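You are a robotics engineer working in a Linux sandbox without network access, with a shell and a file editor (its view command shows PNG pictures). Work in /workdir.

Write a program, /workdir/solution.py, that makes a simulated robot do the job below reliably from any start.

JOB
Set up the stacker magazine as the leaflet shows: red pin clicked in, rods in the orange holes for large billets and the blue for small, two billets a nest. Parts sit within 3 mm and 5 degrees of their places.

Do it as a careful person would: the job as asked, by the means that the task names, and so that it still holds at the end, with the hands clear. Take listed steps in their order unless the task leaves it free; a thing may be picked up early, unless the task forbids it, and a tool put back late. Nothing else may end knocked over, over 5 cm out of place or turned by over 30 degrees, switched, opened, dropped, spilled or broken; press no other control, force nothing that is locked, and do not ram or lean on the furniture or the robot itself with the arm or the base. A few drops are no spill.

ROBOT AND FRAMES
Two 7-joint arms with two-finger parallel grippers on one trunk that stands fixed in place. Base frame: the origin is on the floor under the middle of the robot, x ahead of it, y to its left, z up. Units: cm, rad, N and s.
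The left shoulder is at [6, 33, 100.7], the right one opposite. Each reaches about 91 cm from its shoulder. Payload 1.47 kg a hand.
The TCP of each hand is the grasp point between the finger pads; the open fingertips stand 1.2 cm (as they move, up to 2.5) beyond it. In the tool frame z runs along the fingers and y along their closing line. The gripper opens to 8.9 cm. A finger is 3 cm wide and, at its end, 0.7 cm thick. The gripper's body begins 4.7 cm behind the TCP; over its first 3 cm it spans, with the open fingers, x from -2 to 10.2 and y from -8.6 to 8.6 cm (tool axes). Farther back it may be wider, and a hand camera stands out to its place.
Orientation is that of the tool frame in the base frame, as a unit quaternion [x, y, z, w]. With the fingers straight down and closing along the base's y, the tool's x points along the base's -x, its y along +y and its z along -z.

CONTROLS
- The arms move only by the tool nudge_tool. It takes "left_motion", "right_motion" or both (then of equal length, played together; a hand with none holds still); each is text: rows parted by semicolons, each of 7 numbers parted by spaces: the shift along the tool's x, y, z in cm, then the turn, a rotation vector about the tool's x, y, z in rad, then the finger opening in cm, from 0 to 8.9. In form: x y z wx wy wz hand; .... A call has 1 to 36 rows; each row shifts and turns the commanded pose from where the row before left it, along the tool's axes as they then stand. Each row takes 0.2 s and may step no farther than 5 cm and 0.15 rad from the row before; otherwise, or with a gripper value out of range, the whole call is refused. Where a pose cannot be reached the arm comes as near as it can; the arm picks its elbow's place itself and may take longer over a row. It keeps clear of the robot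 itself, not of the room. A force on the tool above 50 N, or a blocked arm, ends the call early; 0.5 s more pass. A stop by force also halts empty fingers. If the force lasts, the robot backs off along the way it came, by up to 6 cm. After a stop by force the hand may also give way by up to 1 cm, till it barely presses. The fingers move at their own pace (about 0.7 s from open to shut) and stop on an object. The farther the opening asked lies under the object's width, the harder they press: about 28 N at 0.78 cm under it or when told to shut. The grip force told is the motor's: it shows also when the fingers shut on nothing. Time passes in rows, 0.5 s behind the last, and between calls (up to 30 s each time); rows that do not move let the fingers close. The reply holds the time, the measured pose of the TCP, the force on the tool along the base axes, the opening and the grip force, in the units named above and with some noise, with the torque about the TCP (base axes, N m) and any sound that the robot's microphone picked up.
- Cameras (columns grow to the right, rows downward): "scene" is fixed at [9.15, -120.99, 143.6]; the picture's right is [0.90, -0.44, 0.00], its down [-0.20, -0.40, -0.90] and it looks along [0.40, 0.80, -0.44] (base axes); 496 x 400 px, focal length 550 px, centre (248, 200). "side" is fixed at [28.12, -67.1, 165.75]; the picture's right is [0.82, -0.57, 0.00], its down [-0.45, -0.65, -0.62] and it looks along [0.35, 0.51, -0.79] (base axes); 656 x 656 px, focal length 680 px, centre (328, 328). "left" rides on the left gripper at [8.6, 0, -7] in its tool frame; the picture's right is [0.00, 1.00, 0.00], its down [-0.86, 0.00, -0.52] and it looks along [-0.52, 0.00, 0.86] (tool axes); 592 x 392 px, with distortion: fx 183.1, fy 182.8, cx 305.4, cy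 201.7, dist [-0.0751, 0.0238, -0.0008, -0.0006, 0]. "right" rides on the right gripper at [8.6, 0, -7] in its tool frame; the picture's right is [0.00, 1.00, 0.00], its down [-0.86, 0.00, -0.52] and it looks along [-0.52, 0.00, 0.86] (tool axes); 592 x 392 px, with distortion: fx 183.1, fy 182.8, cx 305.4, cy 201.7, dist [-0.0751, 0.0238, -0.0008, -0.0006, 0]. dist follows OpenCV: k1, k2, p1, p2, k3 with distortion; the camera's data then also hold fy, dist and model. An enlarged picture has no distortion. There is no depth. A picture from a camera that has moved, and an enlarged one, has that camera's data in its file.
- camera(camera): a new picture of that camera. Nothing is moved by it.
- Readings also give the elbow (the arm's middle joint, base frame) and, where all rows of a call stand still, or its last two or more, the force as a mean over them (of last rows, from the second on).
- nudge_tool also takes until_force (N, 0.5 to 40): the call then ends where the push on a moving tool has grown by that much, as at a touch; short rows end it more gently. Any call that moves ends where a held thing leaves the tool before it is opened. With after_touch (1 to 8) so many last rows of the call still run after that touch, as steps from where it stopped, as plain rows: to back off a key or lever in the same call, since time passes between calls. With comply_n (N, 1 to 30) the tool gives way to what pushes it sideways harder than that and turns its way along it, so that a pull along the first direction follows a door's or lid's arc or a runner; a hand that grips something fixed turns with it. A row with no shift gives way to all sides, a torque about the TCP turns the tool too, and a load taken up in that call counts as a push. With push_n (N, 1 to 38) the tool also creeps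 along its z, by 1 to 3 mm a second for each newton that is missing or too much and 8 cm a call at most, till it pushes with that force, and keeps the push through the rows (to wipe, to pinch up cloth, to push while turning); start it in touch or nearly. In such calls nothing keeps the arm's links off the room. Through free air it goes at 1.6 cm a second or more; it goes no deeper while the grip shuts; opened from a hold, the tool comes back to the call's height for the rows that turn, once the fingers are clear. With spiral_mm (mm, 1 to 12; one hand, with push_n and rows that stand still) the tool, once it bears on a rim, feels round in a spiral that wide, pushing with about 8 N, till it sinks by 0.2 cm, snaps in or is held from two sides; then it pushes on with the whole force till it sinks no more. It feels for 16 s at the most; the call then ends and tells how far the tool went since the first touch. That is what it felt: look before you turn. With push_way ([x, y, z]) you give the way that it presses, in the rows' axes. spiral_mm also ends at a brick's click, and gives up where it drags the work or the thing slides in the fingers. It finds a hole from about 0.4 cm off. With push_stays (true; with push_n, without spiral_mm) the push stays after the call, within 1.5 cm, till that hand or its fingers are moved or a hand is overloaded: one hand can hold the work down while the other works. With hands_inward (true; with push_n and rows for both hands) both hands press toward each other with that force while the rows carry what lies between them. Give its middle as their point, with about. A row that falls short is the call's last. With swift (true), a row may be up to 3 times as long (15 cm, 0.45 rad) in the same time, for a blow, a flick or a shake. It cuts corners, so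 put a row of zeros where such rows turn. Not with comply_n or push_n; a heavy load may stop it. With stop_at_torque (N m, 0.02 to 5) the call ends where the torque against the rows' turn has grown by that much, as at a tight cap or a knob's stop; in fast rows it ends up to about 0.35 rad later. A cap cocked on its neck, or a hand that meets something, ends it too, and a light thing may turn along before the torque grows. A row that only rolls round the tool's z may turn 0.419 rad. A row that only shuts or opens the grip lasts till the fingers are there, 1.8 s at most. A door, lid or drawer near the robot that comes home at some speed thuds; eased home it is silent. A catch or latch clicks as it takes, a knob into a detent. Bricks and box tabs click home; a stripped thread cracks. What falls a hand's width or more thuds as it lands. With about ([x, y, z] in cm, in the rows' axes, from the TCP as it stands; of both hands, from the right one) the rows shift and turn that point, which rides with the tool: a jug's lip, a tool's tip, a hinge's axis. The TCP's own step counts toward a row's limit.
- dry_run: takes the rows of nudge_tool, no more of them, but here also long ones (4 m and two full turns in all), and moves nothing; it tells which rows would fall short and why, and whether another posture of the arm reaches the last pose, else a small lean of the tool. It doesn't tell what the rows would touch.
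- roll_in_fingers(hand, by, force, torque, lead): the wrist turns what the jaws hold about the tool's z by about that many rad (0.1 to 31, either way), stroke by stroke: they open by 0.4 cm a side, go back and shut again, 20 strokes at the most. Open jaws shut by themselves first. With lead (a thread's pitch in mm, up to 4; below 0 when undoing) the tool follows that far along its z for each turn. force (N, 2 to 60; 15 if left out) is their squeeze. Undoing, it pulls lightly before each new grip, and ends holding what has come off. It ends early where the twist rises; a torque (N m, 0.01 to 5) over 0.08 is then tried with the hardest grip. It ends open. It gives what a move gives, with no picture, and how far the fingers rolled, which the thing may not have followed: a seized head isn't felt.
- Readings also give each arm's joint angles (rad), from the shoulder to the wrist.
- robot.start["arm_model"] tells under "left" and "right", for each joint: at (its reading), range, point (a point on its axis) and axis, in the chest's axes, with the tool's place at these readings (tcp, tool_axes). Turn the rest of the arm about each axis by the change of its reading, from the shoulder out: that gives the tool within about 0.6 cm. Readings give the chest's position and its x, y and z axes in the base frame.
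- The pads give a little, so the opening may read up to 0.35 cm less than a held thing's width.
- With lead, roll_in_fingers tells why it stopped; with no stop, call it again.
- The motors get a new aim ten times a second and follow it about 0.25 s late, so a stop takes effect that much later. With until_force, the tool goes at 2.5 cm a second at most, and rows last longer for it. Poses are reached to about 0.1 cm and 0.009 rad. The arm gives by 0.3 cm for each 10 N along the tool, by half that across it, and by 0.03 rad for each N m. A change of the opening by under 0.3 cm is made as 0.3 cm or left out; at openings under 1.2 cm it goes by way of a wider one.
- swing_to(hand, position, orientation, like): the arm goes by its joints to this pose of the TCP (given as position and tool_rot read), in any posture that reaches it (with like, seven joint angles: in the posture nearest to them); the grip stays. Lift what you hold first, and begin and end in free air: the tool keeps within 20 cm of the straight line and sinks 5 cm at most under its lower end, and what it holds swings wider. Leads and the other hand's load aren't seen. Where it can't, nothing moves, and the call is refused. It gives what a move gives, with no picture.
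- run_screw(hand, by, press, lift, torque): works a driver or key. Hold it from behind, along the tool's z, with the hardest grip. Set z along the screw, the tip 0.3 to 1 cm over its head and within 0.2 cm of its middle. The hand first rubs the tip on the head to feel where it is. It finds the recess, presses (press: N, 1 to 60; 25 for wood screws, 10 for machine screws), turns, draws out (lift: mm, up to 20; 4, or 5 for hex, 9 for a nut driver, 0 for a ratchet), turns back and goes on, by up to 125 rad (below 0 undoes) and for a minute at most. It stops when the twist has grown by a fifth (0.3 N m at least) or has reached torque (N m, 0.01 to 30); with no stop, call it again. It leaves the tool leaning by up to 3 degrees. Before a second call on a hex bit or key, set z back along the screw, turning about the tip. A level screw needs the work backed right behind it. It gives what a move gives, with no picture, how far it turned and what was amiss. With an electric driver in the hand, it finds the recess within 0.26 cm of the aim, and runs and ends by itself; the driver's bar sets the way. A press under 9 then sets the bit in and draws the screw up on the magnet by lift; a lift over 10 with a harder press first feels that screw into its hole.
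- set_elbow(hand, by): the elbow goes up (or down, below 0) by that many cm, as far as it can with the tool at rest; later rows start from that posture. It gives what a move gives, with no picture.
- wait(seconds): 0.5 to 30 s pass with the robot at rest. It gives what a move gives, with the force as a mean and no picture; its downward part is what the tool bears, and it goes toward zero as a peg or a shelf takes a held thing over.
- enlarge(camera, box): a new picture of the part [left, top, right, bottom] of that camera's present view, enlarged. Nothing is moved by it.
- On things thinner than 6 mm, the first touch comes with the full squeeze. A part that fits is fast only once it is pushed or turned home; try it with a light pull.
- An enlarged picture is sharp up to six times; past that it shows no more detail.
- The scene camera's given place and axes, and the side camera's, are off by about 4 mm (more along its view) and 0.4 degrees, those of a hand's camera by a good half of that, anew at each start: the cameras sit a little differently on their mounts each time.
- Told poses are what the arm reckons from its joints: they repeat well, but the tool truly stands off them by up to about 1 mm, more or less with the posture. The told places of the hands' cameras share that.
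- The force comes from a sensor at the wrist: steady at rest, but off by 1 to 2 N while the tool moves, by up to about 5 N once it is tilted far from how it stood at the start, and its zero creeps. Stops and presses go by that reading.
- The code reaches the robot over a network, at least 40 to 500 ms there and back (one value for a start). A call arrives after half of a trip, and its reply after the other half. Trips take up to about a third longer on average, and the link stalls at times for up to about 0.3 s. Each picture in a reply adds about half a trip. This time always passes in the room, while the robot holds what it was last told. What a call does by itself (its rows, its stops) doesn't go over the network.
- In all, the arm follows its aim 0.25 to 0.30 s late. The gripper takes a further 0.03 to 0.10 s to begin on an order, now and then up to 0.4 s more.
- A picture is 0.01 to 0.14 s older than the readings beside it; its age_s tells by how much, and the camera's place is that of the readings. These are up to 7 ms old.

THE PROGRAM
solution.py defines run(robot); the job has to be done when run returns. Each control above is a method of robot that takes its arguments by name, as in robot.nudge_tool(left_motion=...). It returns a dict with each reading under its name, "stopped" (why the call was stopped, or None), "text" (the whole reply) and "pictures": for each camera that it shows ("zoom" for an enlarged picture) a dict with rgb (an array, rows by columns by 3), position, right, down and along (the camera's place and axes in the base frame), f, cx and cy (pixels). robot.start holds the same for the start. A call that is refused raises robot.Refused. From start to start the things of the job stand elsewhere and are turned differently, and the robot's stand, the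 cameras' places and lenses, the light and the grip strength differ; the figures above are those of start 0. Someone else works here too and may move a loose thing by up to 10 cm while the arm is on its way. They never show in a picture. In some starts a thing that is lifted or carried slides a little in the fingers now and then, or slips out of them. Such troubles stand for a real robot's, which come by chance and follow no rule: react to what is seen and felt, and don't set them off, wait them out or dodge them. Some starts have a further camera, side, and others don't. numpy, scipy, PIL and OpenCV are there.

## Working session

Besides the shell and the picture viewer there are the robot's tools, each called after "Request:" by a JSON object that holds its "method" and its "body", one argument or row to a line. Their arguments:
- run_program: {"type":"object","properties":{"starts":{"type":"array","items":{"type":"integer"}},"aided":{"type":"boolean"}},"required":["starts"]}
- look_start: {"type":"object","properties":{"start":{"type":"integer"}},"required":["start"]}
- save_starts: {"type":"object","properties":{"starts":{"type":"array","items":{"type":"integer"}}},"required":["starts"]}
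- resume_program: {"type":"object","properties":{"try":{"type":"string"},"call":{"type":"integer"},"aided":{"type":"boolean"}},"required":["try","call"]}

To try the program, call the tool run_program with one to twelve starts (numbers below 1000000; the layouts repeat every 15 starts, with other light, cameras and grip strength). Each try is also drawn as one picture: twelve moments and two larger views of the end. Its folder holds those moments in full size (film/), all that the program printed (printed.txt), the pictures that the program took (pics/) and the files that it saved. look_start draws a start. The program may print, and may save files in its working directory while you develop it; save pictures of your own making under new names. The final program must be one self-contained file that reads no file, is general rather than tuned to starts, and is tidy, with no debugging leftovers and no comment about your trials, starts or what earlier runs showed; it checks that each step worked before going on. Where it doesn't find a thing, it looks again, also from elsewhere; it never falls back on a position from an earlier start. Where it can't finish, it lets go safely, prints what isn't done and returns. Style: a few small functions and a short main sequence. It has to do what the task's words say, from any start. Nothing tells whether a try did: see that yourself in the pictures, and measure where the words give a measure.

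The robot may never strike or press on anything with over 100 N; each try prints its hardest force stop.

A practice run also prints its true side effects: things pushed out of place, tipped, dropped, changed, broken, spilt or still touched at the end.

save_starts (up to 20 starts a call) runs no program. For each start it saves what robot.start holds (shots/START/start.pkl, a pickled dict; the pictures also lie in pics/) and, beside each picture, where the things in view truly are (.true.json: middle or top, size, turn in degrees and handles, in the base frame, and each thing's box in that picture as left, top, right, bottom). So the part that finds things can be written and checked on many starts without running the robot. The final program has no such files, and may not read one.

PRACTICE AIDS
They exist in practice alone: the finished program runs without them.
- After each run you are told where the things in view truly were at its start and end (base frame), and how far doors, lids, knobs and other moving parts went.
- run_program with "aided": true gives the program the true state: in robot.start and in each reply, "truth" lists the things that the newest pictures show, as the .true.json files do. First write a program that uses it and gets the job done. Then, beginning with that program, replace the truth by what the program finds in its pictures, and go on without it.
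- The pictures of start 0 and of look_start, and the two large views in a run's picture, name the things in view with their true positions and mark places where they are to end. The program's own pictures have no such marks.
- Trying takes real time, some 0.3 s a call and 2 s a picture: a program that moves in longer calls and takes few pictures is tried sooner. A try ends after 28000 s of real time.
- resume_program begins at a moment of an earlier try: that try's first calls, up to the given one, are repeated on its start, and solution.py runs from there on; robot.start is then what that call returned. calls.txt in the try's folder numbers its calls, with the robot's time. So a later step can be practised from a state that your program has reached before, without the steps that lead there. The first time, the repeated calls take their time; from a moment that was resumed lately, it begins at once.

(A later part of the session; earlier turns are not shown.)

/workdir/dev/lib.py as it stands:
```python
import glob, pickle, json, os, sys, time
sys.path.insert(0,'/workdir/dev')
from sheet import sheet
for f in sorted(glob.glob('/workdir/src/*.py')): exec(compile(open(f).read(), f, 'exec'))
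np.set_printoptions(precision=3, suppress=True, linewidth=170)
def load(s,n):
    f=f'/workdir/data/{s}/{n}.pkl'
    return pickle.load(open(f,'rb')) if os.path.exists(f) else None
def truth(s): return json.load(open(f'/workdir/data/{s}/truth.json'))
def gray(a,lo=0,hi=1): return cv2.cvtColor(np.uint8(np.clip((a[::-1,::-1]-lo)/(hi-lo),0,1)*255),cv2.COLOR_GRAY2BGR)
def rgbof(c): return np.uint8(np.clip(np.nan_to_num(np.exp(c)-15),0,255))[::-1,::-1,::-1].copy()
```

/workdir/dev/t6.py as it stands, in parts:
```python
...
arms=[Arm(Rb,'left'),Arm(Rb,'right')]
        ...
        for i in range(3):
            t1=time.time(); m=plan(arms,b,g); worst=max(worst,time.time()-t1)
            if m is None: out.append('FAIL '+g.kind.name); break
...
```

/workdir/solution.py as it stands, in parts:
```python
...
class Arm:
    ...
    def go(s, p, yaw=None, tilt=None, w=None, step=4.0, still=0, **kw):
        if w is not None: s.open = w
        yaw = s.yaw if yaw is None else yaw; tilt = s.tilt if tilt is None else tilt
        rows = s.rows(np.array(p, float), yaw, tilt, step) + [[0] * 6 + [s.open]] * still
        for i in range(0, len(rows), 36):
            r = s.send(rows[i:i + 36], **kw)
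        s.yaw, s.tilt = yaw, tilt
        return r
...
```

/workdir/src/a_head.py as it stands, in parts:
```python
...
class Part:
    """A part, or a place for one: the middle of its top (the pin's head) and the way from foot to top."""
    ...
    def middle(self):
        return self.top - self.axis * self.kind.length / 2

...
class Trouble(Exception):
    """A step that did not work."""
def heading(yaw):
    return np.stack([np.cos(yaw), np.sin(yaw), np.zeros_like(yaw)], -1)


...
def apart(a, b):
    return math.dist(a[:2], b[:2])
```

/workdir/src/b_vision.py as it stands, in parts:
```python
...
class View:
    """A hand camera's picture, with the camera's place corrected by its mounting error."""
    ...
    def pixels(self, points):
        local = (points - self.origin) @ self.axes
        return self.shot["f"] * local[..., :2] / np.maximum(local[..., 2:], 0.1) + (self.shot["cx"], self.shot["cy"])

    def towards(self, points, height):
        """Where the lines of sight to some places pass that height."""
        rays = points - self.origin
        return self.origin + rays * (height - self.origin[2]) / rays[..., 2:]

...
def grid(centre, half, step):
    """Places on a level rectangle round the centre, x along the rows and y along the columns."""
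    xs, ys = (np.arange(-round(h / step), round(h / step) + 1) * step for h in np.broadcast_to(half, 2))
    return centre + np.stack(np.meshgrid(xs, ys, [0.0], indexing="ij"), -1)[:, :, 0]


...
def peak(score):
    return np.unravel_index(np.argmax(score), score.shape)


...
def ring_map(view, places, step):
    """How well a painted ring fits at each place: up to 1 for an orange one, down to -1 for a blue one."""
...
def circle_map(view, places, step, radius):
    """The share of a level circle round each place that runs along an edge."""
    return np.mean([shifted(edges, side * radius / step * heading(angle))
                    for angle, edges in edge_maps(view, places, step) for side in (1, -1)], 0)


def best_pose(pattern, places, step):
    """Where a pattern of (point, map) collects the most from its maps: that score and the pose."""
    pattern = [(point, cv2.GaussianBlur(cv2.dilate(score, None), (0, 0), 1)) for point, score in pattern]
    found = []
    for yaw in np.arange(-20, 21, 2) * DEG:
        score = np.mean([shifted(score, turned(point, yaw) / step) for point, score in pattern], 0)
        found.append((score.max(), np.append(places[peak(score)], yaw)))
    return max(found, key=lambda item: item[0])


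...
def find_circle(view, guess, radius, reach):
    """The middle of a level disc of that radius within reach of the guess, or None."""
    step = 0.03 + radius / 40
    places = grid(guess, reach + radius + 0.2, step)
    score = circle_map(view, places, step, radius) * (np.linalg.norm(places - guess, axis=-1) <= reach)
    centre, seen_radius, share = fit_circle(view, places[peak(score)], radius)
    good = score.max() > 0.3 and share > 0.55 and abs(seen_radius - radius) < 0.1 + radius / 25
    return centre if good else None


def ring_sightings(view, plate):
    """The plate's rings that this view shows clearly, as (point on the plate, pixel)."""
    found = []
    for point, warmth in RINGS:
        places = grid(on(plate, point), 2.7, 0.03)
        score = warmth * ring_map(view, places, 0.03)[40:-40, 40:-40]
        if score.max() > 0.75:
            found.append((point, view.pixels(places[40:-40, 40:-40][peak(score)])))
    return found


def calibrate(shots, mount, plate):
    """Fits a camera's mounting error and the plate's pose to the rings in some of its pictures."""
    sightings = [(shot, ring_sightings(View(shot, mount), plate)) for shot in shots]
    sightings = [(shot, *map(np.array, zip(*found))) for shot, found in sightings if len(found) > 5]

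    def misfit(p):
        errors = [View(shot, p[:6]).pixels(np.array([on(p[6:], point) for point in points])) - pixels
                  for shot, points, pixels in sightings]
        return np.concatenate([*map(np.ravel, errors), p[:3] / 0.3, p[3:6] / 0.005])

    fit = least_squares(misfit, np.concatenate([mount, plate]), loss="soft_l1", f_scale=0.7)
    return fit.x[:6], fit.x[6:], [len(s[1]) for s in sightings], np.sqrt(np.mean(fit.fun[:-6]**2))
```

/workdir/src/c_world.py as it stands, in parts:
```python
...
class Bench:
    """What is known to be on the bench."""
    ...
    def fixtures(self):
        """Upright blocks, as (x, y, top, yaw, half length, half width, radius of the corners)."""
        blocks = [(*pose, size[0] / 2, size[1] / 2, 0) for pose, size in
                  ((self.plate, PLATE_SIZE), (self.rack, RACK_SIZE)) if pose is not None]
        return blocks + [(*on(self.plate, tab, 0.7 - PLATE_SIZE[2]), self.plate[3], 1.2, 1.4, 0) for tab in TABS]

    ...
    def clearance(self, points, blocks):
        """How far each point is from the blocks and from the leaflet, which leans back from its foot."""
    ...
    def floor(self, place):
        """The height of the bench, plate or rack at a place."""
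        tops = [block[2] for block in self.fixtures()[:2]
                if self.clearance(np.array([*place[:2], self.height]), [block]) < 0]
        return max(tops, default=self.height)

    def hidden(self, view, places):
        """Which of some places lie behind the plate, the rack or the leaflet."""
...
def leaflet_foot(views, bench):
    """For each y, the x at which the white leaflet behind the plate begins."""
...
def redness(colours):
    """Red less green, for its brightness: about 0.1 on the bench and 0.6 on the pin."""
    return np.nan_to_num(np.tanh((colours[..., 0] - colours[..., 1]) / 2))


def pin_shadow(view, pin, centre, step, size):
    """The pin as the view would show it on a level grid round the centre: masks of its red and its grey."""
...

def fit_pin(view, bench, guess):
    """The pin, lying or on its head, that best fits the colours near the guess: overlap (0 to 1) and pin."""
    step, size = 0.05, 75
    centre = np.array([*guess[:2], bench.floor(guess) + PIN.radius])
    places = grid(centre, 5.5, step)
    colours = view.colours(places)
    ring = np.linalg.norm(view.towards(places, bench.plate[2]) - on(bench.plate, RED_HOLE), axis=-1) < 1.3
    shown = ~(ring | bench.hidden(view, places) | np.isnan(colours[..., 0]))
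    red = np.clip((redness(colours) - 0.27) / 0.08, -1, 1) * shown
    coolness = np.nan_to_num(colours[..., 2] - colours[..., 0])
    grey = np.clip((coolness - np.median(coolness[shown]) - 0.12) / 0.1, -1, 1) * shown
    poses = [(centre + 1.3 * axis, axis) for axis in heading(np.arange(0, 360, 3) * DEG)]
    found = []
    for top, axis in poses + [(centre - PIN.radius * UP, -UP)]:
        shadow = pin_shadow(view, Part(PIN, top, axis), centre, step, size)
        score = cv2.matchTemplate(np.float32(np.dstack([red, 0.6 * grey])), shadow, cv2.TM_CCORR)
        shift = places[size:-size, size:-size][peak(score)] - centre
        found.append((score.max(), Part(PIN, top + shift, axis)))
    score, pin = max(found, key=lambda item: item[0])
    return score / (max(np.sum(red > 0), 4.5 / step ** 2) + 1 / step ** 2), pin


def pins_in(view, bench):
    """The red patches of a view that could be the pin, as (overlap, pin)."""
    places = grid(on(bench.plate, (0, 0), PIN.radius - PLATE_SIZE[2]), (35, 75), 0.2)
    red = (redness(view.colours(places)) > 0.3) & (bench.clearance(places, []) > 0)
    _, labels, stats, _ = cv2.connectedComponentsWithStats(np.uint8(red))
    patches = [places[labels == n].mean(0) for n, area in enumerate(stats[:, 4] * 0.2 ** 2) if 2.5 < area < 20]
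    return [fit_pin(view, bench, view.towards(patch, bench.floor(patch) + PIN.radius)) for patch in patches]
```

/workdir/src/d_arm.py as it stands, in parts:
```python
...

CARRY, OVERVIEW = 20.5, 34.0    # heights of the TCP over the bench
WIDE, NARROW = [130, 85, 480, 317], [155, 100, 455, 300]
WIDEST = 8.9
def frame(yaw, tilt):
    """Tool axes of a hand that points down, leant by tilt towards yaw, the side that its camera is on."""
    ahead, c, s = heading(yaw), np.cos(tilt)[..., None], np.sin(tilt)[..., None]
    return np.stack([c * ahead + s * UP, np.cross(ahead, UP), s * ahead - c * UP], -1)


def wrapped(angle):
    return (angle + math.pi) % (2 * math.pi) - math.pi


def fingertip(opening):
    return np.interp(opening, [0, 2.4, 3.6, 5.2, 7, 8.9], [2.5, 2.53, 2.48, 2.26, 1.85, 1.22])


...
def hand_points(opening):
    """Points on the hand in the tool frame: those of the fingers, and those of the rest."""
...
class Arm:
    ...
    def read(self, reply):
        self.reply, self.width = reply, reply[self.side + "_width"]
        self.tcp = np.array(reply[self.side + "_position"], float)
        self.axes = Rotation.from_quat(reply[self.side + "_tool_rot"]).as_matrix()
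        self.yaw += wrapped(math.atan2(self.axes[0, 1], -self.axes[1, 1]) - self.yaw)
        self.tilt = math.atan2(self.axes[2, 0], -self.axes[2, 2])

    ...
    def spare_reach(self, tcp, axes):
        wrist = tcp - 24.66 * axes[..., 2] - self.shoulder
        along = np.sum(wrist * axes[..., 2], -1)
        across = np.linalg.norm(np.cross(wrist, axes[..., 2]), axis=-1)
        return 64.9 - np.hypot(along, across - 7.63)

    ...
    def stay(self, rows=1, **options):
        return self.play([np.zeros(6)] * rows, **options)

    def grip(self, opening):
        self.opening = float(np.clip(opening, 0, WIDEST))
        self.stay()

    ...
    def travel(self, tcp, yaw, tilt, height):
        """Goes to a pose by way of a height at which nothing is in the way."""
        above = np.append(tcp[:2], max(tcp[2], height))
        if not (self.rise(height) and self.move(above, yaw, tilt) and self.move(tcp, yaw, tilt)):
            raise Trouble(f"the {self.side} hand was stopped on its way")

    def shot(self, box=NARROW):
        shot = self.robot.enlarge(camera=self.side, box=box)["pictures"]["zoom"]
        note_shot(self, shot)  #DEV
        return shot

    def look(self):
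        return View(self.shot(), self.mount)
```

```bash
cd /workdir; cat > src/e_plan.py <<'E'

# ---------------------------------------------------------------- choosing how to take and put a part

@dataclass(eq=False)
class Hold:
    """A part's top and axis in the tool frame, its width between the pads, and the tilt at which it is taken."""
    top: np.ndarray
    axis: np.ndarray
    width: float
    tilt: float
    cost: float

    @property
    def wide(self):
        return min(1.5 * self.width + 0.9, self.width + 2.2)

    @property
    def loose(self):
        return self.width + 0.9


@dataclass
class Pose:
    """The hand's yaw and tilt at a part, and how far above its place the part is."""
    cost: float
    yaw: float = 0.0
    tilt: float = 0.0
    rise: float = 0.0

    def tcp(self, hold, part):
        return part.top - frame(self.yaw, self.tilt) @ hold.top + self.rise * UP


@dataclass
class Move:
    cost: float
    arm: Arm
    hold: Hold
    part: Part
    taking: Pose
    place: Part = None
    putting: Pose = None


def carry_height(bench, kind):
    return bench.height + 14 + 0.75 * kind.length


def holds(bench, part):
    """The ways to hold a part: across it, or end to end if it lies and is short."""
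    kind = part.kind

    def hold(yaw, tilt, point, width, cost):
        axes = frame(yaw, tilt * DEG)
        tcp = point - 1.1 * axes[:, 2]
        lowest = np.min(tcp[2] + hand_points(width)[0] @ axes[2])
        tcp[2] += max(0, part.middle[2] - part.half_height + 0.25 - lowest)
        return Hold(axes.T @ (part.top - tcp), axes.T @ part.axis, width, tilt * DEG, cost)

    if not part.lying:
        depth, width = kind.grips[0]
        return [hold(0, tilt, part.top - depth * part.axis, width, 0)
                for tilt in ((20, 25, 30, 40, 50) if part.axis[2] > 0 else (65,))]
    found = [hold(part.bearing + (turn + skew) * DEG, tilt, part.top - depth * part.axis, width,
                  0.4 * rank + 0.1 * abs(skew))
             for rank, (depth, width) in enumerate(kind.grips)
             for turn in (0, 180) for skew in (0, -12, 12) for tilt in (-25, -15, 20, 30)]
    for yaw in np.append(part.bearing + np.array([90, -90]) * DEG, bench.plate[3] + np.arange(4) * 90 * DEG):
        skew = abs(heading(yaw) @ part.axis)
        if skew < 0.5 and kind.length < 6:
            found += [hold(yaw, tilt, part.middle + shift * heading(yaw), round(kind.length + 0.5 * skew, 1),
                           1 + 2 * skew + 2 * shift ** 2) for tilt in (0, 15, 30, 45) for shift in (-1, -0.5, 0, 0.5, 1)]
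    return found


def orientations(bench, hold, part):
    """The yaws and tilts at which a part in that hold stands or lies as it should."""
    for tilt in hold.tilt + np.array([-90, 0, 90]) * DEG:
        axis = frame(0.0, tilt) @ hold.axis
        if -31 * DEG < tilt < 81 * DEG and abs(axis[2] - part.axis[2]) < 1e-3:
            yaws = ([part.bearing - math.atan2(axis[1], axis[0])] if part.lying
                    else bench.plate[3] + np.arange(48) * 7.5 * DEG)
            yield from ((yaw, tilt) for yaw in yaws)


def best_pose(arm, bench, hold, part, opening, without, slack=0.0):
    """The hand's best pose for having a part at its place in that hold, or up to slack above it."""
    azimuth, poses = arm.azimuth(part.top), []
    for yaw, tilt in orientations(bench, hold, part):
        turn, axes = wrapped(yaw - azimuth), frame(yaw, tilt)
        tcp = part.top - axes @ hold.top
        above = np.append(tcp[:2], carry_height(bench, part.kind))
        spare = min(arm.spare_reach(tcp, axes), arm.spare_reach(above, axes) + 0.5)
        if spare > 1 and abs(turn) < (1.2 if tilt > 55 * DEG else 2.8):
            poses.append(Pose(0.4 * turn ** 2 + 1.5 * abs(tilt - 30 * DEG) + 3 / min(spare, 6), azimuth + turn, tilt))
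    if not poses:
        return Pose(math.inf)
    blocks = [block for block in bench.blocks(without) if apart(block, part.top) < 32 + block[5]]
    fingers, body = hand_points(opening)
    points = np.concatenate([fingers, hand_points(hold.width)[0], body])
    margin = np.where(np.arange(len(points)) < 2 * len(fingers), 0, 0.4)
    best = Pose(math.inf)
    for rise in np.arange(0, slack + 0.1, 0.25)[::-1]:
        for pose in sorted(poses, key=lambda pose: pose.cost):
            if pose.cost + 3 * rise + 1 / 1.2 >= best.cost:
                break
            hand = pose.tcp(hold, part) + rise * UP + points @ frame(pose.yaw, pose.tilt).T
            room = min(np.min(bench.clearance(hand, blocks) - margin), 1.2)
            cost = pose.cost + 3 * rise + 1 / max(room, 0.01)
            if room <= 0.1 or np.min(hand[:, 2] - margin) < bench.height + 0.15:
                poses.remove(pose)
            elif cost < best.cost:
                best = Pose(cost, pose.yaw, pose.tilt, rise)
    return best


def takings(arms, bench, parts):
    """All ways to take one of the parts; a hand leaves to the other one the rods that are near to that."""
    for arm, other in (arms, arms[::-1]):
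        for part in parts:
            for hold in holds(bench, part):
                pose = best_pose(arm, bench, hold, part, hold.wide, part)
                favour = 0.1 * apart(part.top, other.shoulder) if part.kind is ROD else 0
                if pose.cost < math.inf:
                    yield Move(pose.cost + hold.cost - favour, arm, hold, part, pose)


def slack_at(bench, place):
    """How far above its place a part may be let go: a billet as soon as the rods guide it."""
    if place.kind in (LARGE, SMALL) and bench.floor(place.top) > bench.height:
        return bench.plate[2] - HOLE_DEPTH + ROD.length - 1.2 - (place.top[2] - place.kind.length)
    return 1.0 if place.lying else 0.0


def best_move(bench, moves, place):
    """The best of some ways to take a part, completed by a way to put it in that place; or None."""
    found, known = [], {}
    for move in moves:
        key = (move.arm, move.hold.tilt, *move.hold.top.round(2), *move.hold.axis.round(2))
        if key not in known:
            known[key] = best_pose(move.arm, bench, move.hold, place, move.hold.loose, move.part, slack_at(bench, place))
        if known[key].cost < math.inf:
            found.append(replace(move, cost=move.cost + known[key].cost, place=place, putting=known[key]))
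    return min(found, key=lambda move: move.cost, default=None)


def resting_places(bench, kind):
    """Free places where a part can be put down to be taken anew; the pin lies so that it can't roll off."""
    if kind is ROD:
        places = [Part(kind, on(bench.rack, hole, kind.length - RACK_DEPTH), UP) for hole in RACK_HOLES]
        return [place for place in places if all(apart(place.top, part.top) > 2 for part in bench.loose)]
    spots = [on(bench.plate, (-15.5, y), -PLATE_SIZE[2]) for y in sorted(range(-24, 25, 3), key=lambda y: abs(y - 6))]
    spots = [spot for spot in spots if bench.clearance(spot - 5 * UP, bench.blocks()) > kind.radius + 2]
    if kind is PIN:
        return [Part(kind, spot + kind.radius * UP + axis * kind.length / 2, axis)
                for axis in heading(np.array([0, 45, -45, 90, -90]) * DEG) for spot in spots]
    return [Part(kind, spot + kind.length * UP, UP) for spot in spots]


def plan(arms, bench, goal):
    """The next move towards filling a place: straight there, or to where a part is better taken from."""
    moves = list(takings(arms, bench, [part for part in bench.loose if part.kind is goal.kind]))
    direct, found = best_move(bench, moves, goal), []
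    for place in resting_places(bench, goal.kind) if moves and not direct else ():
        onward = best_move(bench, takings(arms, bench, [place]), goal)
        first = onward and best_move(bench, moves, place)
        if first:
            found.append((first.cost + onward.cost, first))
        if len(found) == 4:
            break
    return direct or min(found, key=lambda item: item[0], default=(0, None))[1]

E
timeout 500 python dev/t6.py 15 16 17 18 19 20 21 22 23 24 25 26 27 28 29
```

```text
15 rack 24 12s worst 2 p:l t30 y-27 c1.5>t30 y-90 c1.7 STAGE w4.6 [59. -8.] 0 | p:r t-15 y0 c2.6>t75 y30 c2.5 | lrllllllllllrlrrrrrr
16 rack 24 12s worst 2 p:l t20 y45 c3.5>t20 y-180 c4.4 STAGE w1.0 [59.  4.] 0 | p:l t-15 y0 c2.9>t75 y-30 c2.5 | llllllllllllrlrrrrrr
17 rack 29 12s worst 2 p:l t30 y0 c1.5>t30 y-108 c2.2 STAGE w4.8 [59.  8.] 0 | p:l t-15 y0 c2.6>t75 y-30 c2.5 | llllllllllllllrrrrrr
18 rack 24 10s worst 1 p:l t-15 y-105 c4.0>t75 y-30 c2.5 | lllllllllllrlrrrrrr
19 rack 24 11s worst 1 p:r t-25 y183 c5.0>t65 y53 c2.4 | rllllllllrlrlrrrrrr
20 rack 29 11s worst 2 p:l t30 y-33 c2.1>t30 y-12 c1.4 STAGE w1.0 [59.  6.] 0 | p:l t-15 y0 c2.7>t75 y-30 c2.5 | llllllllllllllrrrrrr
21 rack 29 8s worst 1 p:l t-15 y147 c4.8>t75 y-30 c2.5 | lllllllllllllrrrrrr
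22 rack 44 10s worst 1 p:r t30 y0 c4.3>t30 y96 c1.8 STAGE w4.7 [59. 23.] 0 | p:l t-15 y0 c2.5>t75 y-30 c2.5 | rlllllllllllllllllrr
23 rack 14 11s worst 2 p:r t30 y0 c2.5>t30 y114 c2.3 STAGE w4.8 [ 59. -10.] 0 | p:r t-15 y0 c2.6>t75 y15 c2.5 | rrllllrrlrrrrrlrrrrr
24 rack 24 12s worst 2 p:l t30 y-54 c1.7>t30 y0 c1.5 STAGE w1.0 [59. -9.] 0 | p:r t-15 y0 c2.6>t75 y30 c2.5 | lrllllllllrlrlrrrrrr
25 rack 24 13s worst 2 p:l t30 y-48 c1.6>t30 y-0 c1.4 STAGE w1.0 [59.  3.] 0 | p:l t-15 y-0 c2.9>t75 y-30 c2.5 | llllllllllllrlrrrrrr
26 rack 24 12s worst 2 p:l t-15 y-12 c5.2>t-15 y-180 c5.4 STAGE w2.4 [59.  6.] 0 | p:l t-15 y-0 c2.7>t75 y-30 c2.5 | llllllllllrlrlrrrrrr
27 rack 34 8s worst 1 p:l t-15 y42 c3.3>t75 y-22 c2.5 | llllllllllllllrrrrr
28 rack 19 13s worst 2 p:l t30 y-39 c1.5>t30 y-0 c1.4 STAGE w2.4 [59.  1.] 0 | p:l t-15 y-0 c3.1>t75 y-45 c2.5 | llllllllllrrrlrrrrrr
29 rack 29 12s worst 2 p:l t30 y-0 c2.0>t30 y108 c3.4 STAGE w4.8 [59. 12.] 0 | p:l t-15 y0 c2.6>t75 y-23 c2.5 | llllllllllllllrrrrrr
```

```bash
cd /workdir; python - <<'E'
s=open('/workdir/src/e_plan.py').read()
s=s.replace('''def carry_height(bench, kind):
    return bench.height + 14 + 0.75 * kind.length
''','''def carry_height(bench, kind=None):
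    """The height of the TCP at which a hand, and what it holds, passes over everything."""
    return bench.height + 17 + (3.8 if kind is ROD else 0)
''')
s=s.replace('''    for arm, other in (arms, arms[::-1]):
        for part''','''    for arm in arms:
        for part''').replace("apart(part.top, other.shoulder)","apart(part.top, arm.shoulder * (1, -1, 1))")
s=s.replace('''def plan(arms, bench, goal):
    """The next move towards filling a place: straight there, or to where a part is better taken from."""
    moves = list(takings(arms, bench, [part for part in bench.loose if part.kind is goal.kind]))
''','''def plan(arms, bench, ways, goal):
    """The best of some ways to take a part, on to the goal or else to where it is better taken from; or None."""
    moves = list(ways)
''')
open('/workdir/src/e_plan.py','w').write(s)
s=open('/workdir/dev/t6.py').read()
s=s.replace("plan(arms,b,g)","plan(arms,b,takings(arms,b,[p for p in b.loose if p.kind is g.kind]),g)")
open('/workdir/dev/t6.py','w').write(s)
s=open('/workdir/src/d_arm.py').read()
s=s.replace("CARRY, OVERVIEW = 20.5, 34.0    # heights of the TCP over the bench\n","")
s=s.replace('''    def shot(self''','''    def park(self):
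        spot = self.shoulder + (34, 0, 5)
        if np.linalg.norm(self.tcp - spot) > 1 or abs(self.yaw) > 1:
            self.move(spot, -20 * DEG * self.sign, 10 * DEG)

    def shot(self''')
s=s.replace('''        if not (self.rise(height) and self.move(above, yaw, tilt) and self.move(tcp, yaw, tilt)):
            raise''','''        if not (self.rise(height) and self.move(above, yaw, tilt) and (above[2] == tcp[2] or self.move(tcp))):
            raise''')
open('/workdir/src/d_arm.py','w').write(s)
s=open('/workdir/src/b_vision.py').read()
s=s.replace('''    return fit.x[:6], fit.x[6:], [len(s[1]) for s in sightings], np.sqrt(np.mean(fit.fun[:-6]**2))
''','''    note('calibrate', fit.x, [len(s[1]) for s in sightings], np.sqrt(np.mean(fit.fun[:-6]**2)))  #DEV
    return fit.x[:6], fit.x[6:]
''')
s=s.replace('''    good = score.max() > 0.3 and share > 0.55 and abs(seen_radius - radius) < 0.1 + radius / 25
''','''    good = score.max() > 0.3 and share > 0.55 and abs(seen_radius - radius) < 0.1 + radius / 25
    note('   circle', guess, 'off', (centre - guess)[:2], 'r %.3f of %.2f score %.2f share %.2f' % (seen_radius, radius, score.max(), share), good)  #DEV
''')
s=s.replace('''def ring_sightings(view, plate):
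    """The plate's rings that this view shows clearly, as (point on the plate, pixel)."""''','''def ring_sightings(view, plate):
    """The plate's rings that this view shows clearly, as (point on the plate, where it is seen)."""''').replace("view.pixels(places[40:-40, 40:-40][peak(score)])","places[40:-40, 40:-40][peak(score)]")
s=s.replace('''    sightings = [(shot, *map(np.array, zip(*found))) for shot, found in sightings if len(found) > 5]
''','''    sightings = [(shot, [point for point, _ in found], View(shot, mount).pixels(np.array([at for _, at in found])))
                 for shot, found in sightings if len(found) > 5]
    if len(sightings) < 3:
        raise Trouble("too few of the plate's rings were seen")
''')
open('/workdir/src/b_vision.py','w').write(s)

s=open('/workdir/src/c_world.py').read()
a=s.index('def fit_pin'); b=s.index('def pins_in')
s=s[:a]+'''def fit_pin(view, bench, poses):
    """Shifts each of some poses of the pin to fit the colours; gives the best overlap (0 to 1) and that pin."""
    step, size, centre = 0.05, 75, poses[0].top - 1.3 * poses[0].axis
    places = grid(centre, 5.5, step)
    colours = view.colours(places)
    ring = np.linalg.norm(view.towards(places, bench.plate[2]) - on(bench.plate, RED_HOLE), axis=-1) < 1.3
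    shown = ~(ring | bench.hidden(view, places) | np.isnan(colours[..., 0]))
    red = np.clip((redness(colours) - 0.27) / 0.08, -1, 1) * shown
    coolness = np.nan_to_num(colours[..., 2] - colours[..., 0])
    grey = np.clip((coolness - np.median(coolness) - 0.12) / 0.1, -1, 1) * shown
    evidence, found = np.float32(np.dstack([red, 0.6 * grey])), []
    for pin in poses:
        score = cv2.matchTemplate(evidence, pin_shadow(view, pin, centre, step, size), cv2.TM_CCORR)
        found.append((score.max(), replace(pin, top=pin.top + places[size:-size, size:-size][peak(score)] - centre)))
    score, pin = max(found, key=lambda item: item[0])
    return score / (max(np.sum(red > 0), 4.5 / step ** 2) + 1 / step ** 2), pin


def loose_pin(view, bench, guess):
    """The pin, lying or standing on its head, whose red is near the guess: overlap and pin."""
    floor = np.append(guess[:2], bench.floor(guess))
    poses = [Part(PIN, floor + PIN.radius * UP + 1.3 * axis, axis) for axis in heading(np.arange(120) * 3 * DEG)]
    return fit_pin(view, bench, poses + [Part(PIN, floor, -UP)])


'''+s[b:].replace("[fit_pin(view, bench, view","[loose_pin(view, bench, view").replace("np.median(coolness)","np.median(coolness[shown])")
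s=s.replace("np.median(coolness) -","np.median(coolness[places.shape[0] // 4:-places.shape[0] // 4]) -") if False else s
open('/workdir/src/c_world.py','w').write(s)
E
cat > src/f_find.py <<'E'

# ---------------------------------------------------------------- looking over the bench

# Where the left hand looks down from (x, y), round by round; the right hand's spots are mirrored.
LOOKOUTS = [[(62, 24), (66, 42)], [(53, 8), (53, 36)], [(68, 10), (72, 28)]]


def overview(arms, spots):
    """Wide pictures of both hands from above some spots, as (arm, picture)."""
    shots = []
    for arm in arms[::-1]:
        make_way(arms, arm)
        for x, y in spots:
            spot = np.array([x, y * arm.sign, arm.shoulder[2] + 7])
            arm.opening = WIDEST
            arm.travel(spot, 0.0, 30 * DEG, arm.shoulder[2])
            shots.append((arm, arm.shot(WIDE)))
    return shots


def make_way(arms, arm):
    for other in arms:
        if other is not arm:
            other.park()


def find_plate(views):
    """The plate's pose, roughly, from the pattern of its rings; or None."""
    found = []
    for depth in np.arange(34, 50, 1.3):
        places = grid(np.array([70, 0, views[0].origin[2] - depth]), (22, 45), 0.25)
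        rings = np.array([ring_map(view, places, 0.25) for view in views])
        maps = {1: rings.max(0), -1: -rings.min(0)}
        found.append(best_pose_of([(point, maps[warmth]) for point, warmth in RINGS], places, 0.25))
    score, plate = max(found, key=lambda item: item[0])
    note('plate', score, plate)  #DEV
    return plate if score > 0.5 else None


def find_rack(views, bench):
    """The rack's pose from the pattern of its rods' tops; or None."""
    height = RACK_SIZE[2] - RACK_DEPTH + ROD.length
    places = grid(on(bench.plate, (0, 0), height - PLATE_SIZE[2]), (20, 55), 0.1)
    tops = np.max([circle_map(view, places, 0.1, ROD.radius) for view in views], 0)
    tops *= np.linalg.norm(places - bench.plate[:3], axis=-1) > 24
    score, rack = best_pose_of([(hole, tops) for hole in RACK_HOLES], places, 0.1)
    note('rack', score, rack)  #DEV
    return rack - (0, 0, height - RACK_SIZE[2], 0) if score > 0.55 else None


def study_plate(arms, plate, shots):
    """Each hand views the plate from three sides, which tells how its camera sits; gives the plate's pose."""
    poses = []
    for arm in arms:
        make_way(arms, arm)
        target = on(plate, (0, 6 * arm.sign))
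        azimuth, own = arm.azimuth(target), [shot for owner, shot in shots if owner is arm]
        spot = arm.shoulder + min(apart(target, arm.shoulder) - 3, 69) * heading(azimuth)
        spot[2] = plate[2] + 15
        for turn, tilt in ((-75, 25), (0, 45), (75, 25)):
            arm.travel(spot, azimuth + turn * DEG, tilt * DEG, spot[2])
            own.append(arm.shot())
        arm.mount, pose = calibrate(own, *calibrate(own, arm.mount, plate))
        poses.append(pose)
    return np.mean(poses, 0)


def billets_in(views, bench, kind):
    """Billets of a kind that stand on the bench, as (score, billet)."""
    places = grid(on(bench.plate, (0, 0), kind.length - PLATE_SIZE[2]), (30, 75), 0.15)
    score = np.max([circle_map(view, places, 0.15, kind.radius - 0.03) for view in views], 0)
    score *= bench.clearance(places - 3 * UP, bench.fixtures()[:2]) > 0
    found = []
    for _ in range(kind.count):
        found.append((score.max(), Part(kind, places[peak(score)], UP)))
        score *= np.linalg.norm(places - found[-1][1].top, axis=-1) > 3
    return found


def rods_in(views, bench):
    """Rods that stand in the rack, as (score, rod)."""
    rods = [Part(ROD, on(bench.rack, hole, ROD.length - RACK_DEPTH), UP) for hole in RACK_HOLES]
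    return [(max(circle_map(view, grid(rod.top, 1.4, 0.08), 0.08, ROD.radius).max() for view in views), rod)
            for rod in rods]


def take_stock(views, bench):
    """Notes the loose parts that the views show; tells whether that is all of them."""
    bench.loose, whole = [], True
    for kind in (PIN, ROD, LARGE, SMALL):
        left = kind.count - sum(part.kind is kind for part in bench.placed)
        if left:
            found = ([pin for view in views for pin in pins_in(view, bench)] if kind is PIN else
                     rods_in(views, bench) if kind is ROD else billets_in(views, bench, kind))
            note('stock', kind.name, left, *['%.2f %s' % (s, p.top[:2].round(1)) for s, p in found])  #DEV
            parts = [part for score, part in sorted(found, key=lambda item: -item[0])[:left] if score > 0.68]
            bench.loose += parts
            whole &= len(parts) == left
    return whole


def survey(arms, bench):
    """Looks for the loose parts, from further spots as long as some are missing."""
    views = []
    for spots in LOOKOUTS:
        views += [View(shot, arm.mount) for arm, shot in overview(arms, spots)]
        if take_stock(views, bench):
            return


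def label_kind(views, bench, nest):
    """The billets that a nest is for: its label is orange for large and blue for small."""
    places = grid(on(bench.plate, nest + LABEL), (0.5, 2), 0.05)
    warmth = np.nansum([np.exp(view.colours(places)) @ (1, 0, -1) for view in views], 0)
    note('label', warmth.mean())  #DEV
    return LARGE if np.sum(warmth ** 3) > 0 else SMALL


def explore(arms):
    """Finds the fixtures and the parts; gives the bench and the kind of billet for each nest."""
    shots, bench = [], None
    for spots in LOOKOUTS:
        shots += overview(arms, spots)
        plate = None if bench else find_plate([View(shot, arm.mount) for arm, shot in shots])
        if plate is not None:
            bench = Bench(study_plate(arms, plate, shots))
        if bench:
            views = [View(shot, arm.mount) for arm, shot in shots]
            bench.leaflet, bench.rack = leaflet_foot(views, bench), find_rack(views, bench)
            if bench.rack is not None and take_stock(views, bench):
                break
    if not bench or bench.rack is None:
        raise Trouble("the magazine's plate and the rack of rods were not both found")
    return bench, [label_kind(views, bench, nest) for nest in NESTS]

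E
cat > src/g_act.py <<'E'

# ---------------------------------------------------------------- handling the parts

def seen_near(view, bench, part):
    """The part as a close view shows it near where it should be, or None."""
    if part.kind is PIN:
        overlap, pin = (fit_pin(view, bench, [part]) if part.axis[2] > 0.7 else
                        loose_pin(view, bench, part.top - 1.3 * part.axis))
        note('   pin', part.top, overlap, pin.top, pin.bearing / DEG)  #DEV
        return pin if overlap > 0.6 else None
    top = find_circle(view, part.top, part.kind.radius, 1.5)
    return None if top is None else replace(part, top=top)


def approach(arms, bench, move):
    """Brings the open hand above a part and notes exactly where that is."""
    arm, part = move.arm, move.part
    make_way(arms, arm)
    above = np.append(move.taking.tcp(move.hold, part)[:2], carry_height(bench))
    arm.opening = min(move.hold.wide + 2, WIDEST)
    arm.travel(above, move.taking.yaw, move.taking.tilt, above[2])
    seen = seen_near(arm.look(), bench, part)
    if seen is None:
        raise Trouble(f"a {part.kind.name} is not where it was")
    part.top, part.axis = seen.top, seen.axis


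def holding(arm, hold):
    return abs(arm.width - hold.width) < 0.55


def take(bench, move):
    """Grips a part and lifts it; gives the hold as it came about."""
    arm, hold, part, pose = move.arm, move.hold, move.part, move.taking
    tcp = pose.tcp(hold, part)
    arm.opening = hold.wide
    arm.travel(tcp + 4.5 * UP, pose.yaw, pose.tilt, carry_height(bench))
    if not arm.move(tcp, pose.yaw, pose.tilt, until_force=6):
        raise Trouble(f"something is in the way of the fingers at a {part.kind.name}")
    arm.grip(hold.width - 0.9)
    hold = replace(hold, top=hold.top + arm.axes.T @ (tcp - arm.tcp) * (1, 0, 1))
    if not holding(arm, hold):
        raise Trouble(f"the fingers missed a {part.kind.name}")
    bench.loose.remove(part)
    if not (arm.rise(carry_height(bench, part.kind)) and holding(arm, hold)):
        raise Trouble(f"a {part.kind.name} was lost in lifting")
    return hold


def aim(arm, bench, hold, place):
    """From one picture of the held part and the plate below it: the TCP that brings the part to its place."""
    view = arm.look()
    held = Part(place.kind, arm.tcp + arm.axes @ hold.top, place.axis)
    seen = seen_near(view, bench, held) or held
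    drifts = [at - on(bench.plate, point) for point, at in ring_sightings(view, bench.plate)
              if apart(at, place.top) < 16]
    drift = np.median(drifts, 0) if len(drifts) > 2 and bench.floor(place.top) == bench.plate[2] else 0
    note('   aim: held off (tool)', arm.axes.T @ (seen.top - held.top), 'drift', drift, len(drifts))  #DEV
    return arm.tcp + place.top + drift - seen.top


def put(bench, move, hold):
    """Carries the held part to its place, feels it in and lets go."""
    arm, place, pose = move.arm, move.place, move.putting
    tcp, height = pose.tcp(hold, place), carry_height(bench, place.kind)
    arm.travel(np.append(tcp[:2], height), pose.yaw, pose.tilt, height)
    if not holding(arm, hold):
        raise Trouble(f"a {place.kind.name} was lost on the way")
    if not place.lying:
        tcp = aim(arm, bench, hold, place) + pose.rise * UP
    in_hole = place.kind in (PIN, ROD) and not place.lying
    if arm.tcp[2] > tcp[2] + 4.5:
        arm.move(tcp + 4 * UP, pose.yaw, pose.tilt)
    else:
        arm.move(np.append(tcp[:2], arm.tcp[2]), pose.yaw, pose.tilt)
    arm.move(tcp - 0.4 * in_hole * UP, pose.yaw, pose.tilt, until_force=14 if in_hole else 6)
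    note('   put: short by', arm.tcp - tcp)  #DEV
    if place.kind is PIN and in_hole:  #DEV
        arm.stay(push_n=12, push_way=list(-arm.axes[2])); note('   push12', arm.tcp - tcp)  #DEV
    if arm.tcp[2] > tcp[2] + (1.2 if place.kind is PIN else 0.7) and not place.lying:
        arm.stay(push_n=10, spiral_mm=5, push_way=list(-arm.axes[2]))
        note('   spiral: short by', arm.tcp - tcp)  #DEV
        if arm.tcp[2] > tcp[2] + (1.2 if place.kind is PIN else 0.7):
            raise Trouble(f"a {place.kind.name} would not go in")
    arm.grip(hold.loose)
    arm.rise(carry_height(bench))


def press_home(arm, bench, place):
    """Presses on the pin's head with the shut fingertips; tells whether it is then all the way in."""
    tilt, yaw = 25 * DEG, arm.azimuth(place.top)
    tcp = place.top - frame(yaw, tilt) @ (-1.5, 0, fingertip(0))
    arm.opening = 0.0
    arm.travel(tcp + 2.5 * UP, yaw, tilt, carry_height(bench))
    arm.move(tcp - 0.3 * UP, until_force=8)
    note('   press: touch', arm.tcp - tcp)  #DEV
    for force in (10, 20, 35):  #DEV
        arm.stay(3, push_n=force, push_way=list(-arm.axes[2])); note('   press', force, arm.tcp - tcp)  #DEV
    arm.rise(carry_height(bench))
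    return True


def fill(arms, bench, goal):
    """Brings a part to a place, trying anew where a step fails."""
    for _ in range(6):
        arm = None
        try:
            parts = [part for part in bench.loose if part.kind is goal.kind]
            move = plan(arms, bench, takings(arms, bench, parts), goal)
            if move is None:
                raise Trouble(f"no {goal.kind.name} is in reach")
            arm = move.arm
            approach(arms, bench, move)
            move = plan(arms, bench, takings([arm], bench, [move.part]), goal)
            if move is None:
                continue
            note_plan(move, goal)  #DEV
            put(bench, move, take(bench, move))
            if move.place is not goal:
                bench.loose.append(move.place)
            elif press_home(arm, bench, goal) if goal.kind is PIN else seen_near(arm.look(), bench, goal):
                bench.placed.append(goal)
                return
            else:
                bench.placed.append(goal); note('NOT SEEN IN PLACE'); return  #DEV
                raise Trouble(f"a {goal.kind.name} does not sit in its place")
        except Trouble as trouble:
            note('TROUBLE', trouble)  #DEV
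            if arm:
                if arm.width > arm.opening + 0.4: raise  #DEV
                arm.grip(arm.width + 1)
                arm.rise(carry_height(bench))
            survey(arms, bench)
    raise Trouble(f"no {goal.kind.name} could be put in its place")


def goals(bench, kinds):
    """The places to fill, in the leaflet's order."""
    plate, nests = bench.plate, list(zip(NESTS, kinds))
    yield Part(PIN, on(plate, RED_HOLE, PIN.length - PIN_SHAFT), UP)
    for nest, kind in nests:
        for hole in ORANGE if kind is LARGE else BLUE:
            yield Part(ROD, on(plate, nest + hole, ROD.length - HOLE_DEPTH), UP)
    for layer in (1, 2):
        for nest, kind in nests:
            yield Part(kind, on(plate, nest, layer * kind.length), UP)


def run(robot):
    robot = Recorder(robot)  #DEV
    arms = [Arm(robot, "left"), Arm(robot, "right")]
    try:
        arms[1].park()
        bench, kinds = explore(arms)
        for goal in goals(bench, kinds):
            fill(arms, bench, goal)
    except Trouble as trouble:
        print("Not done:", trouble)
    for arm in arms:
        arm.park()
    overview(arms, [(62, 10)]); [arm.park() for arm in arms]  #DEV
E
sed -i 's/def best_pose(pattern/def best_pose_of(pattern/' src/b_vision.py
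cat > dev/devtail.py <<'E'


import pickle as _pickle, time as _time, json as _json
np.set_printoptions(precision=2, suppress=True, linewidth=200)
_S = dict(n=0, calls=0, t0=_time.time(), truth={})
def note(*a): print(*[round(float(x), 2) if isinstance(x, (float, np.floating)) else x for x in a], file=open('log.txt', 'a'))
def note_move(arm, options):
    r = arm.reply
    extra = [l for l in r['text'].split('\n') if not l.startswith(('left_', 'right_', 'chest', 't:', 'left joints', 'right joints'))]
    note('      #%d t%.0f %s' % (_S['calls'], r['t'], arm.side[0]), arm.tcp, 'y%.0f t%.0f w%.2f/%.1f' % (arm.yaw / DEG, arm.tilt / DEG, arm.width, arm.opening), 'F', np.array(r[arm.side + '_contact_force']).round(0), {k: v for k, v in options.items() if k != 'push_way'} or '', r['stopped'] or '', *extra, *[(k, r[k]) for k in r if 'sound' in k or 'heard' in k])
def note_shot(arm, shot):
    _pickle.dump(dict(shot, mount=arm.mount, tcp=arm.tcp, tool=arm.axes, side=arm.side, width=arm.width, truth=_S.get('last')), open('s%03d.pkl' % _S['calls'], 'wb'))
    note('      #%d shot' % _S['calls'], arm.side)
def note_plan(m, goal):
    note('MOVE', m.arm.side, m.part.kind.name, m.part.top, 'y%.0f t%.0f' % (m.taking.yaw / DEG, m.taking.tilt / DEG), 'w', m.hold.width, '->', m.place.top, 'y%.0f t%.0f rise %.1f' % (m.putting.yaw / DEG, m.putting.tilt / DEG, m.putting.rise), 'cost', m.cost, '' if m.place is goal else 'STAGE', 'real %.0f' % (_time.time() - _S['t0']))
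class Recorder:
    def __init__(self, robot): self._r = robot; self.start = robot.start; self.Refused = robot.Refused
    def __getattr__(self, name):
        def call(**kw):
            _S['calls'] += 1
            r = getattr(self._r, name)(**kw)
            if r.get('truth'): _S['last'] = r['truth']
            return r
        return call
E
cat > dev/build.py <<'E'
import glob, sys
src=''.join(open(f).read() for f in sorted(glob.glob('/workdir/src/*.py')))
if 'final' in sys.argv: src=''.join(l for l in src.splitlines(True) if not l.rstrip().endswith('#DEV'))
else: src+=open('/workdir/dev/devtail.py').read()
compile(src,'solution.py','exec'); open('/workdir/solution.py','w').write(src); print(len(src.splitlines()),'lines')
E
sed -i "s/^np.set_printoptions/def note(*a): pass\nnp.set_printoptions/" dev/lib.py
python dev/build.py
```

```text
956 lines
```

Request:
{"method": "run_program", "body": {
  "starts": [30],
  "aided": true
}}

```text
start 30: the program ran to its end; ended at 305 s after 160 calls; force stops 0; side effects: mg rod7 on the floor; picture: runs/007_start30/film.png
truly, at the start (base frame, cm): guide rod middle [63.1, 28.6, 78.9], turned -90.0 degrees; guide rod middle [63.1, 24.0, 78.9], turned -90.0 degrees; guide rod middle [63.1, 19.4, 78.9], turned -90.0 degrees; guide rod middle [67.7, 28.6, 78.9], turned -90.0 degrees; guide rod middle [67.7, 24.0, 78.9], turned -90.0 degrees; guide rod middle [67.7, 19.4, 78.9], turned -90.0 degrees; guide rod middle [72.3, 28.6, 78.9], turned -90.0 degrees; guide rod middle [72.3, 24.0, 78.9], turned -90.0 degrees; guide rod middle [72.3, 19.4, 78.9], turned -90.0 degrees; guide rod middle [76.9, 28.6, 78.9], turned -90.0 degrees; guide rod middle [76.9, 24.0, 78.9], turned -90.0 degrees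; guide rod middle [76.9, 19.4, 78.9], turned -90.0 degrees; large billet middle [67.5, -35.6, 76.0], turned -75.0 degrees; small billet middle [64.2, -55.1, 76.0], turned -129.0 degrees; large billet middle [84.5, -39.7, 76.0], turned -73.0 degrees; large billet middle [54.8, -40.1, 76.0], turned 82.0 degrees
truly, at the end (base frame, cm): guide rod middle [63.1, 28.6, 78.9], turned -90.0 degrees; guide rod middle [63.1, 24.0, 78.9], turned -90.0 degrees; guide rod middle [63.1, 19.4, 78.9], turned -90.0 degrees; guide rod middle [67.7, 28.6, 78.9], turned -90.0 degrees; guide rod middle [67.7, 24.0, 78.9], turned -90.0 degrees; guide rod middle [67.7, 19.4, 78.9], turned -90.0 degrees; guide rod middle [72.0, -0.4, 79.7], turned -105.0 degrees; guide rod middle [32.6, 33.2, 0.6], turned -97.0 degrees; guide rod middle [72.3, 19.4, 78.9], turned -90.0 degrees; guide rod middle [75.3, 3.0, 79.7], turned -98.0 degrees; guide rod middle [72.0, 6.3, 79.7], turned -98.0 degrees; guide rod middle [68.7, 3.0, 79.7], turned -105.0 degrees; large billet middle [67.5, -35.6, 76.0], turned -75.0 degrees; small billet middle [64.2, -55.1, 76.0], turned -129.0 degrees; large billet middle [84.5, -39.7, 76.0], turned -73.0 degrees; large billet middle [54.8, -40.1, 76.0], turned 82.0 degrees
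Not done: a rod would not go in
```

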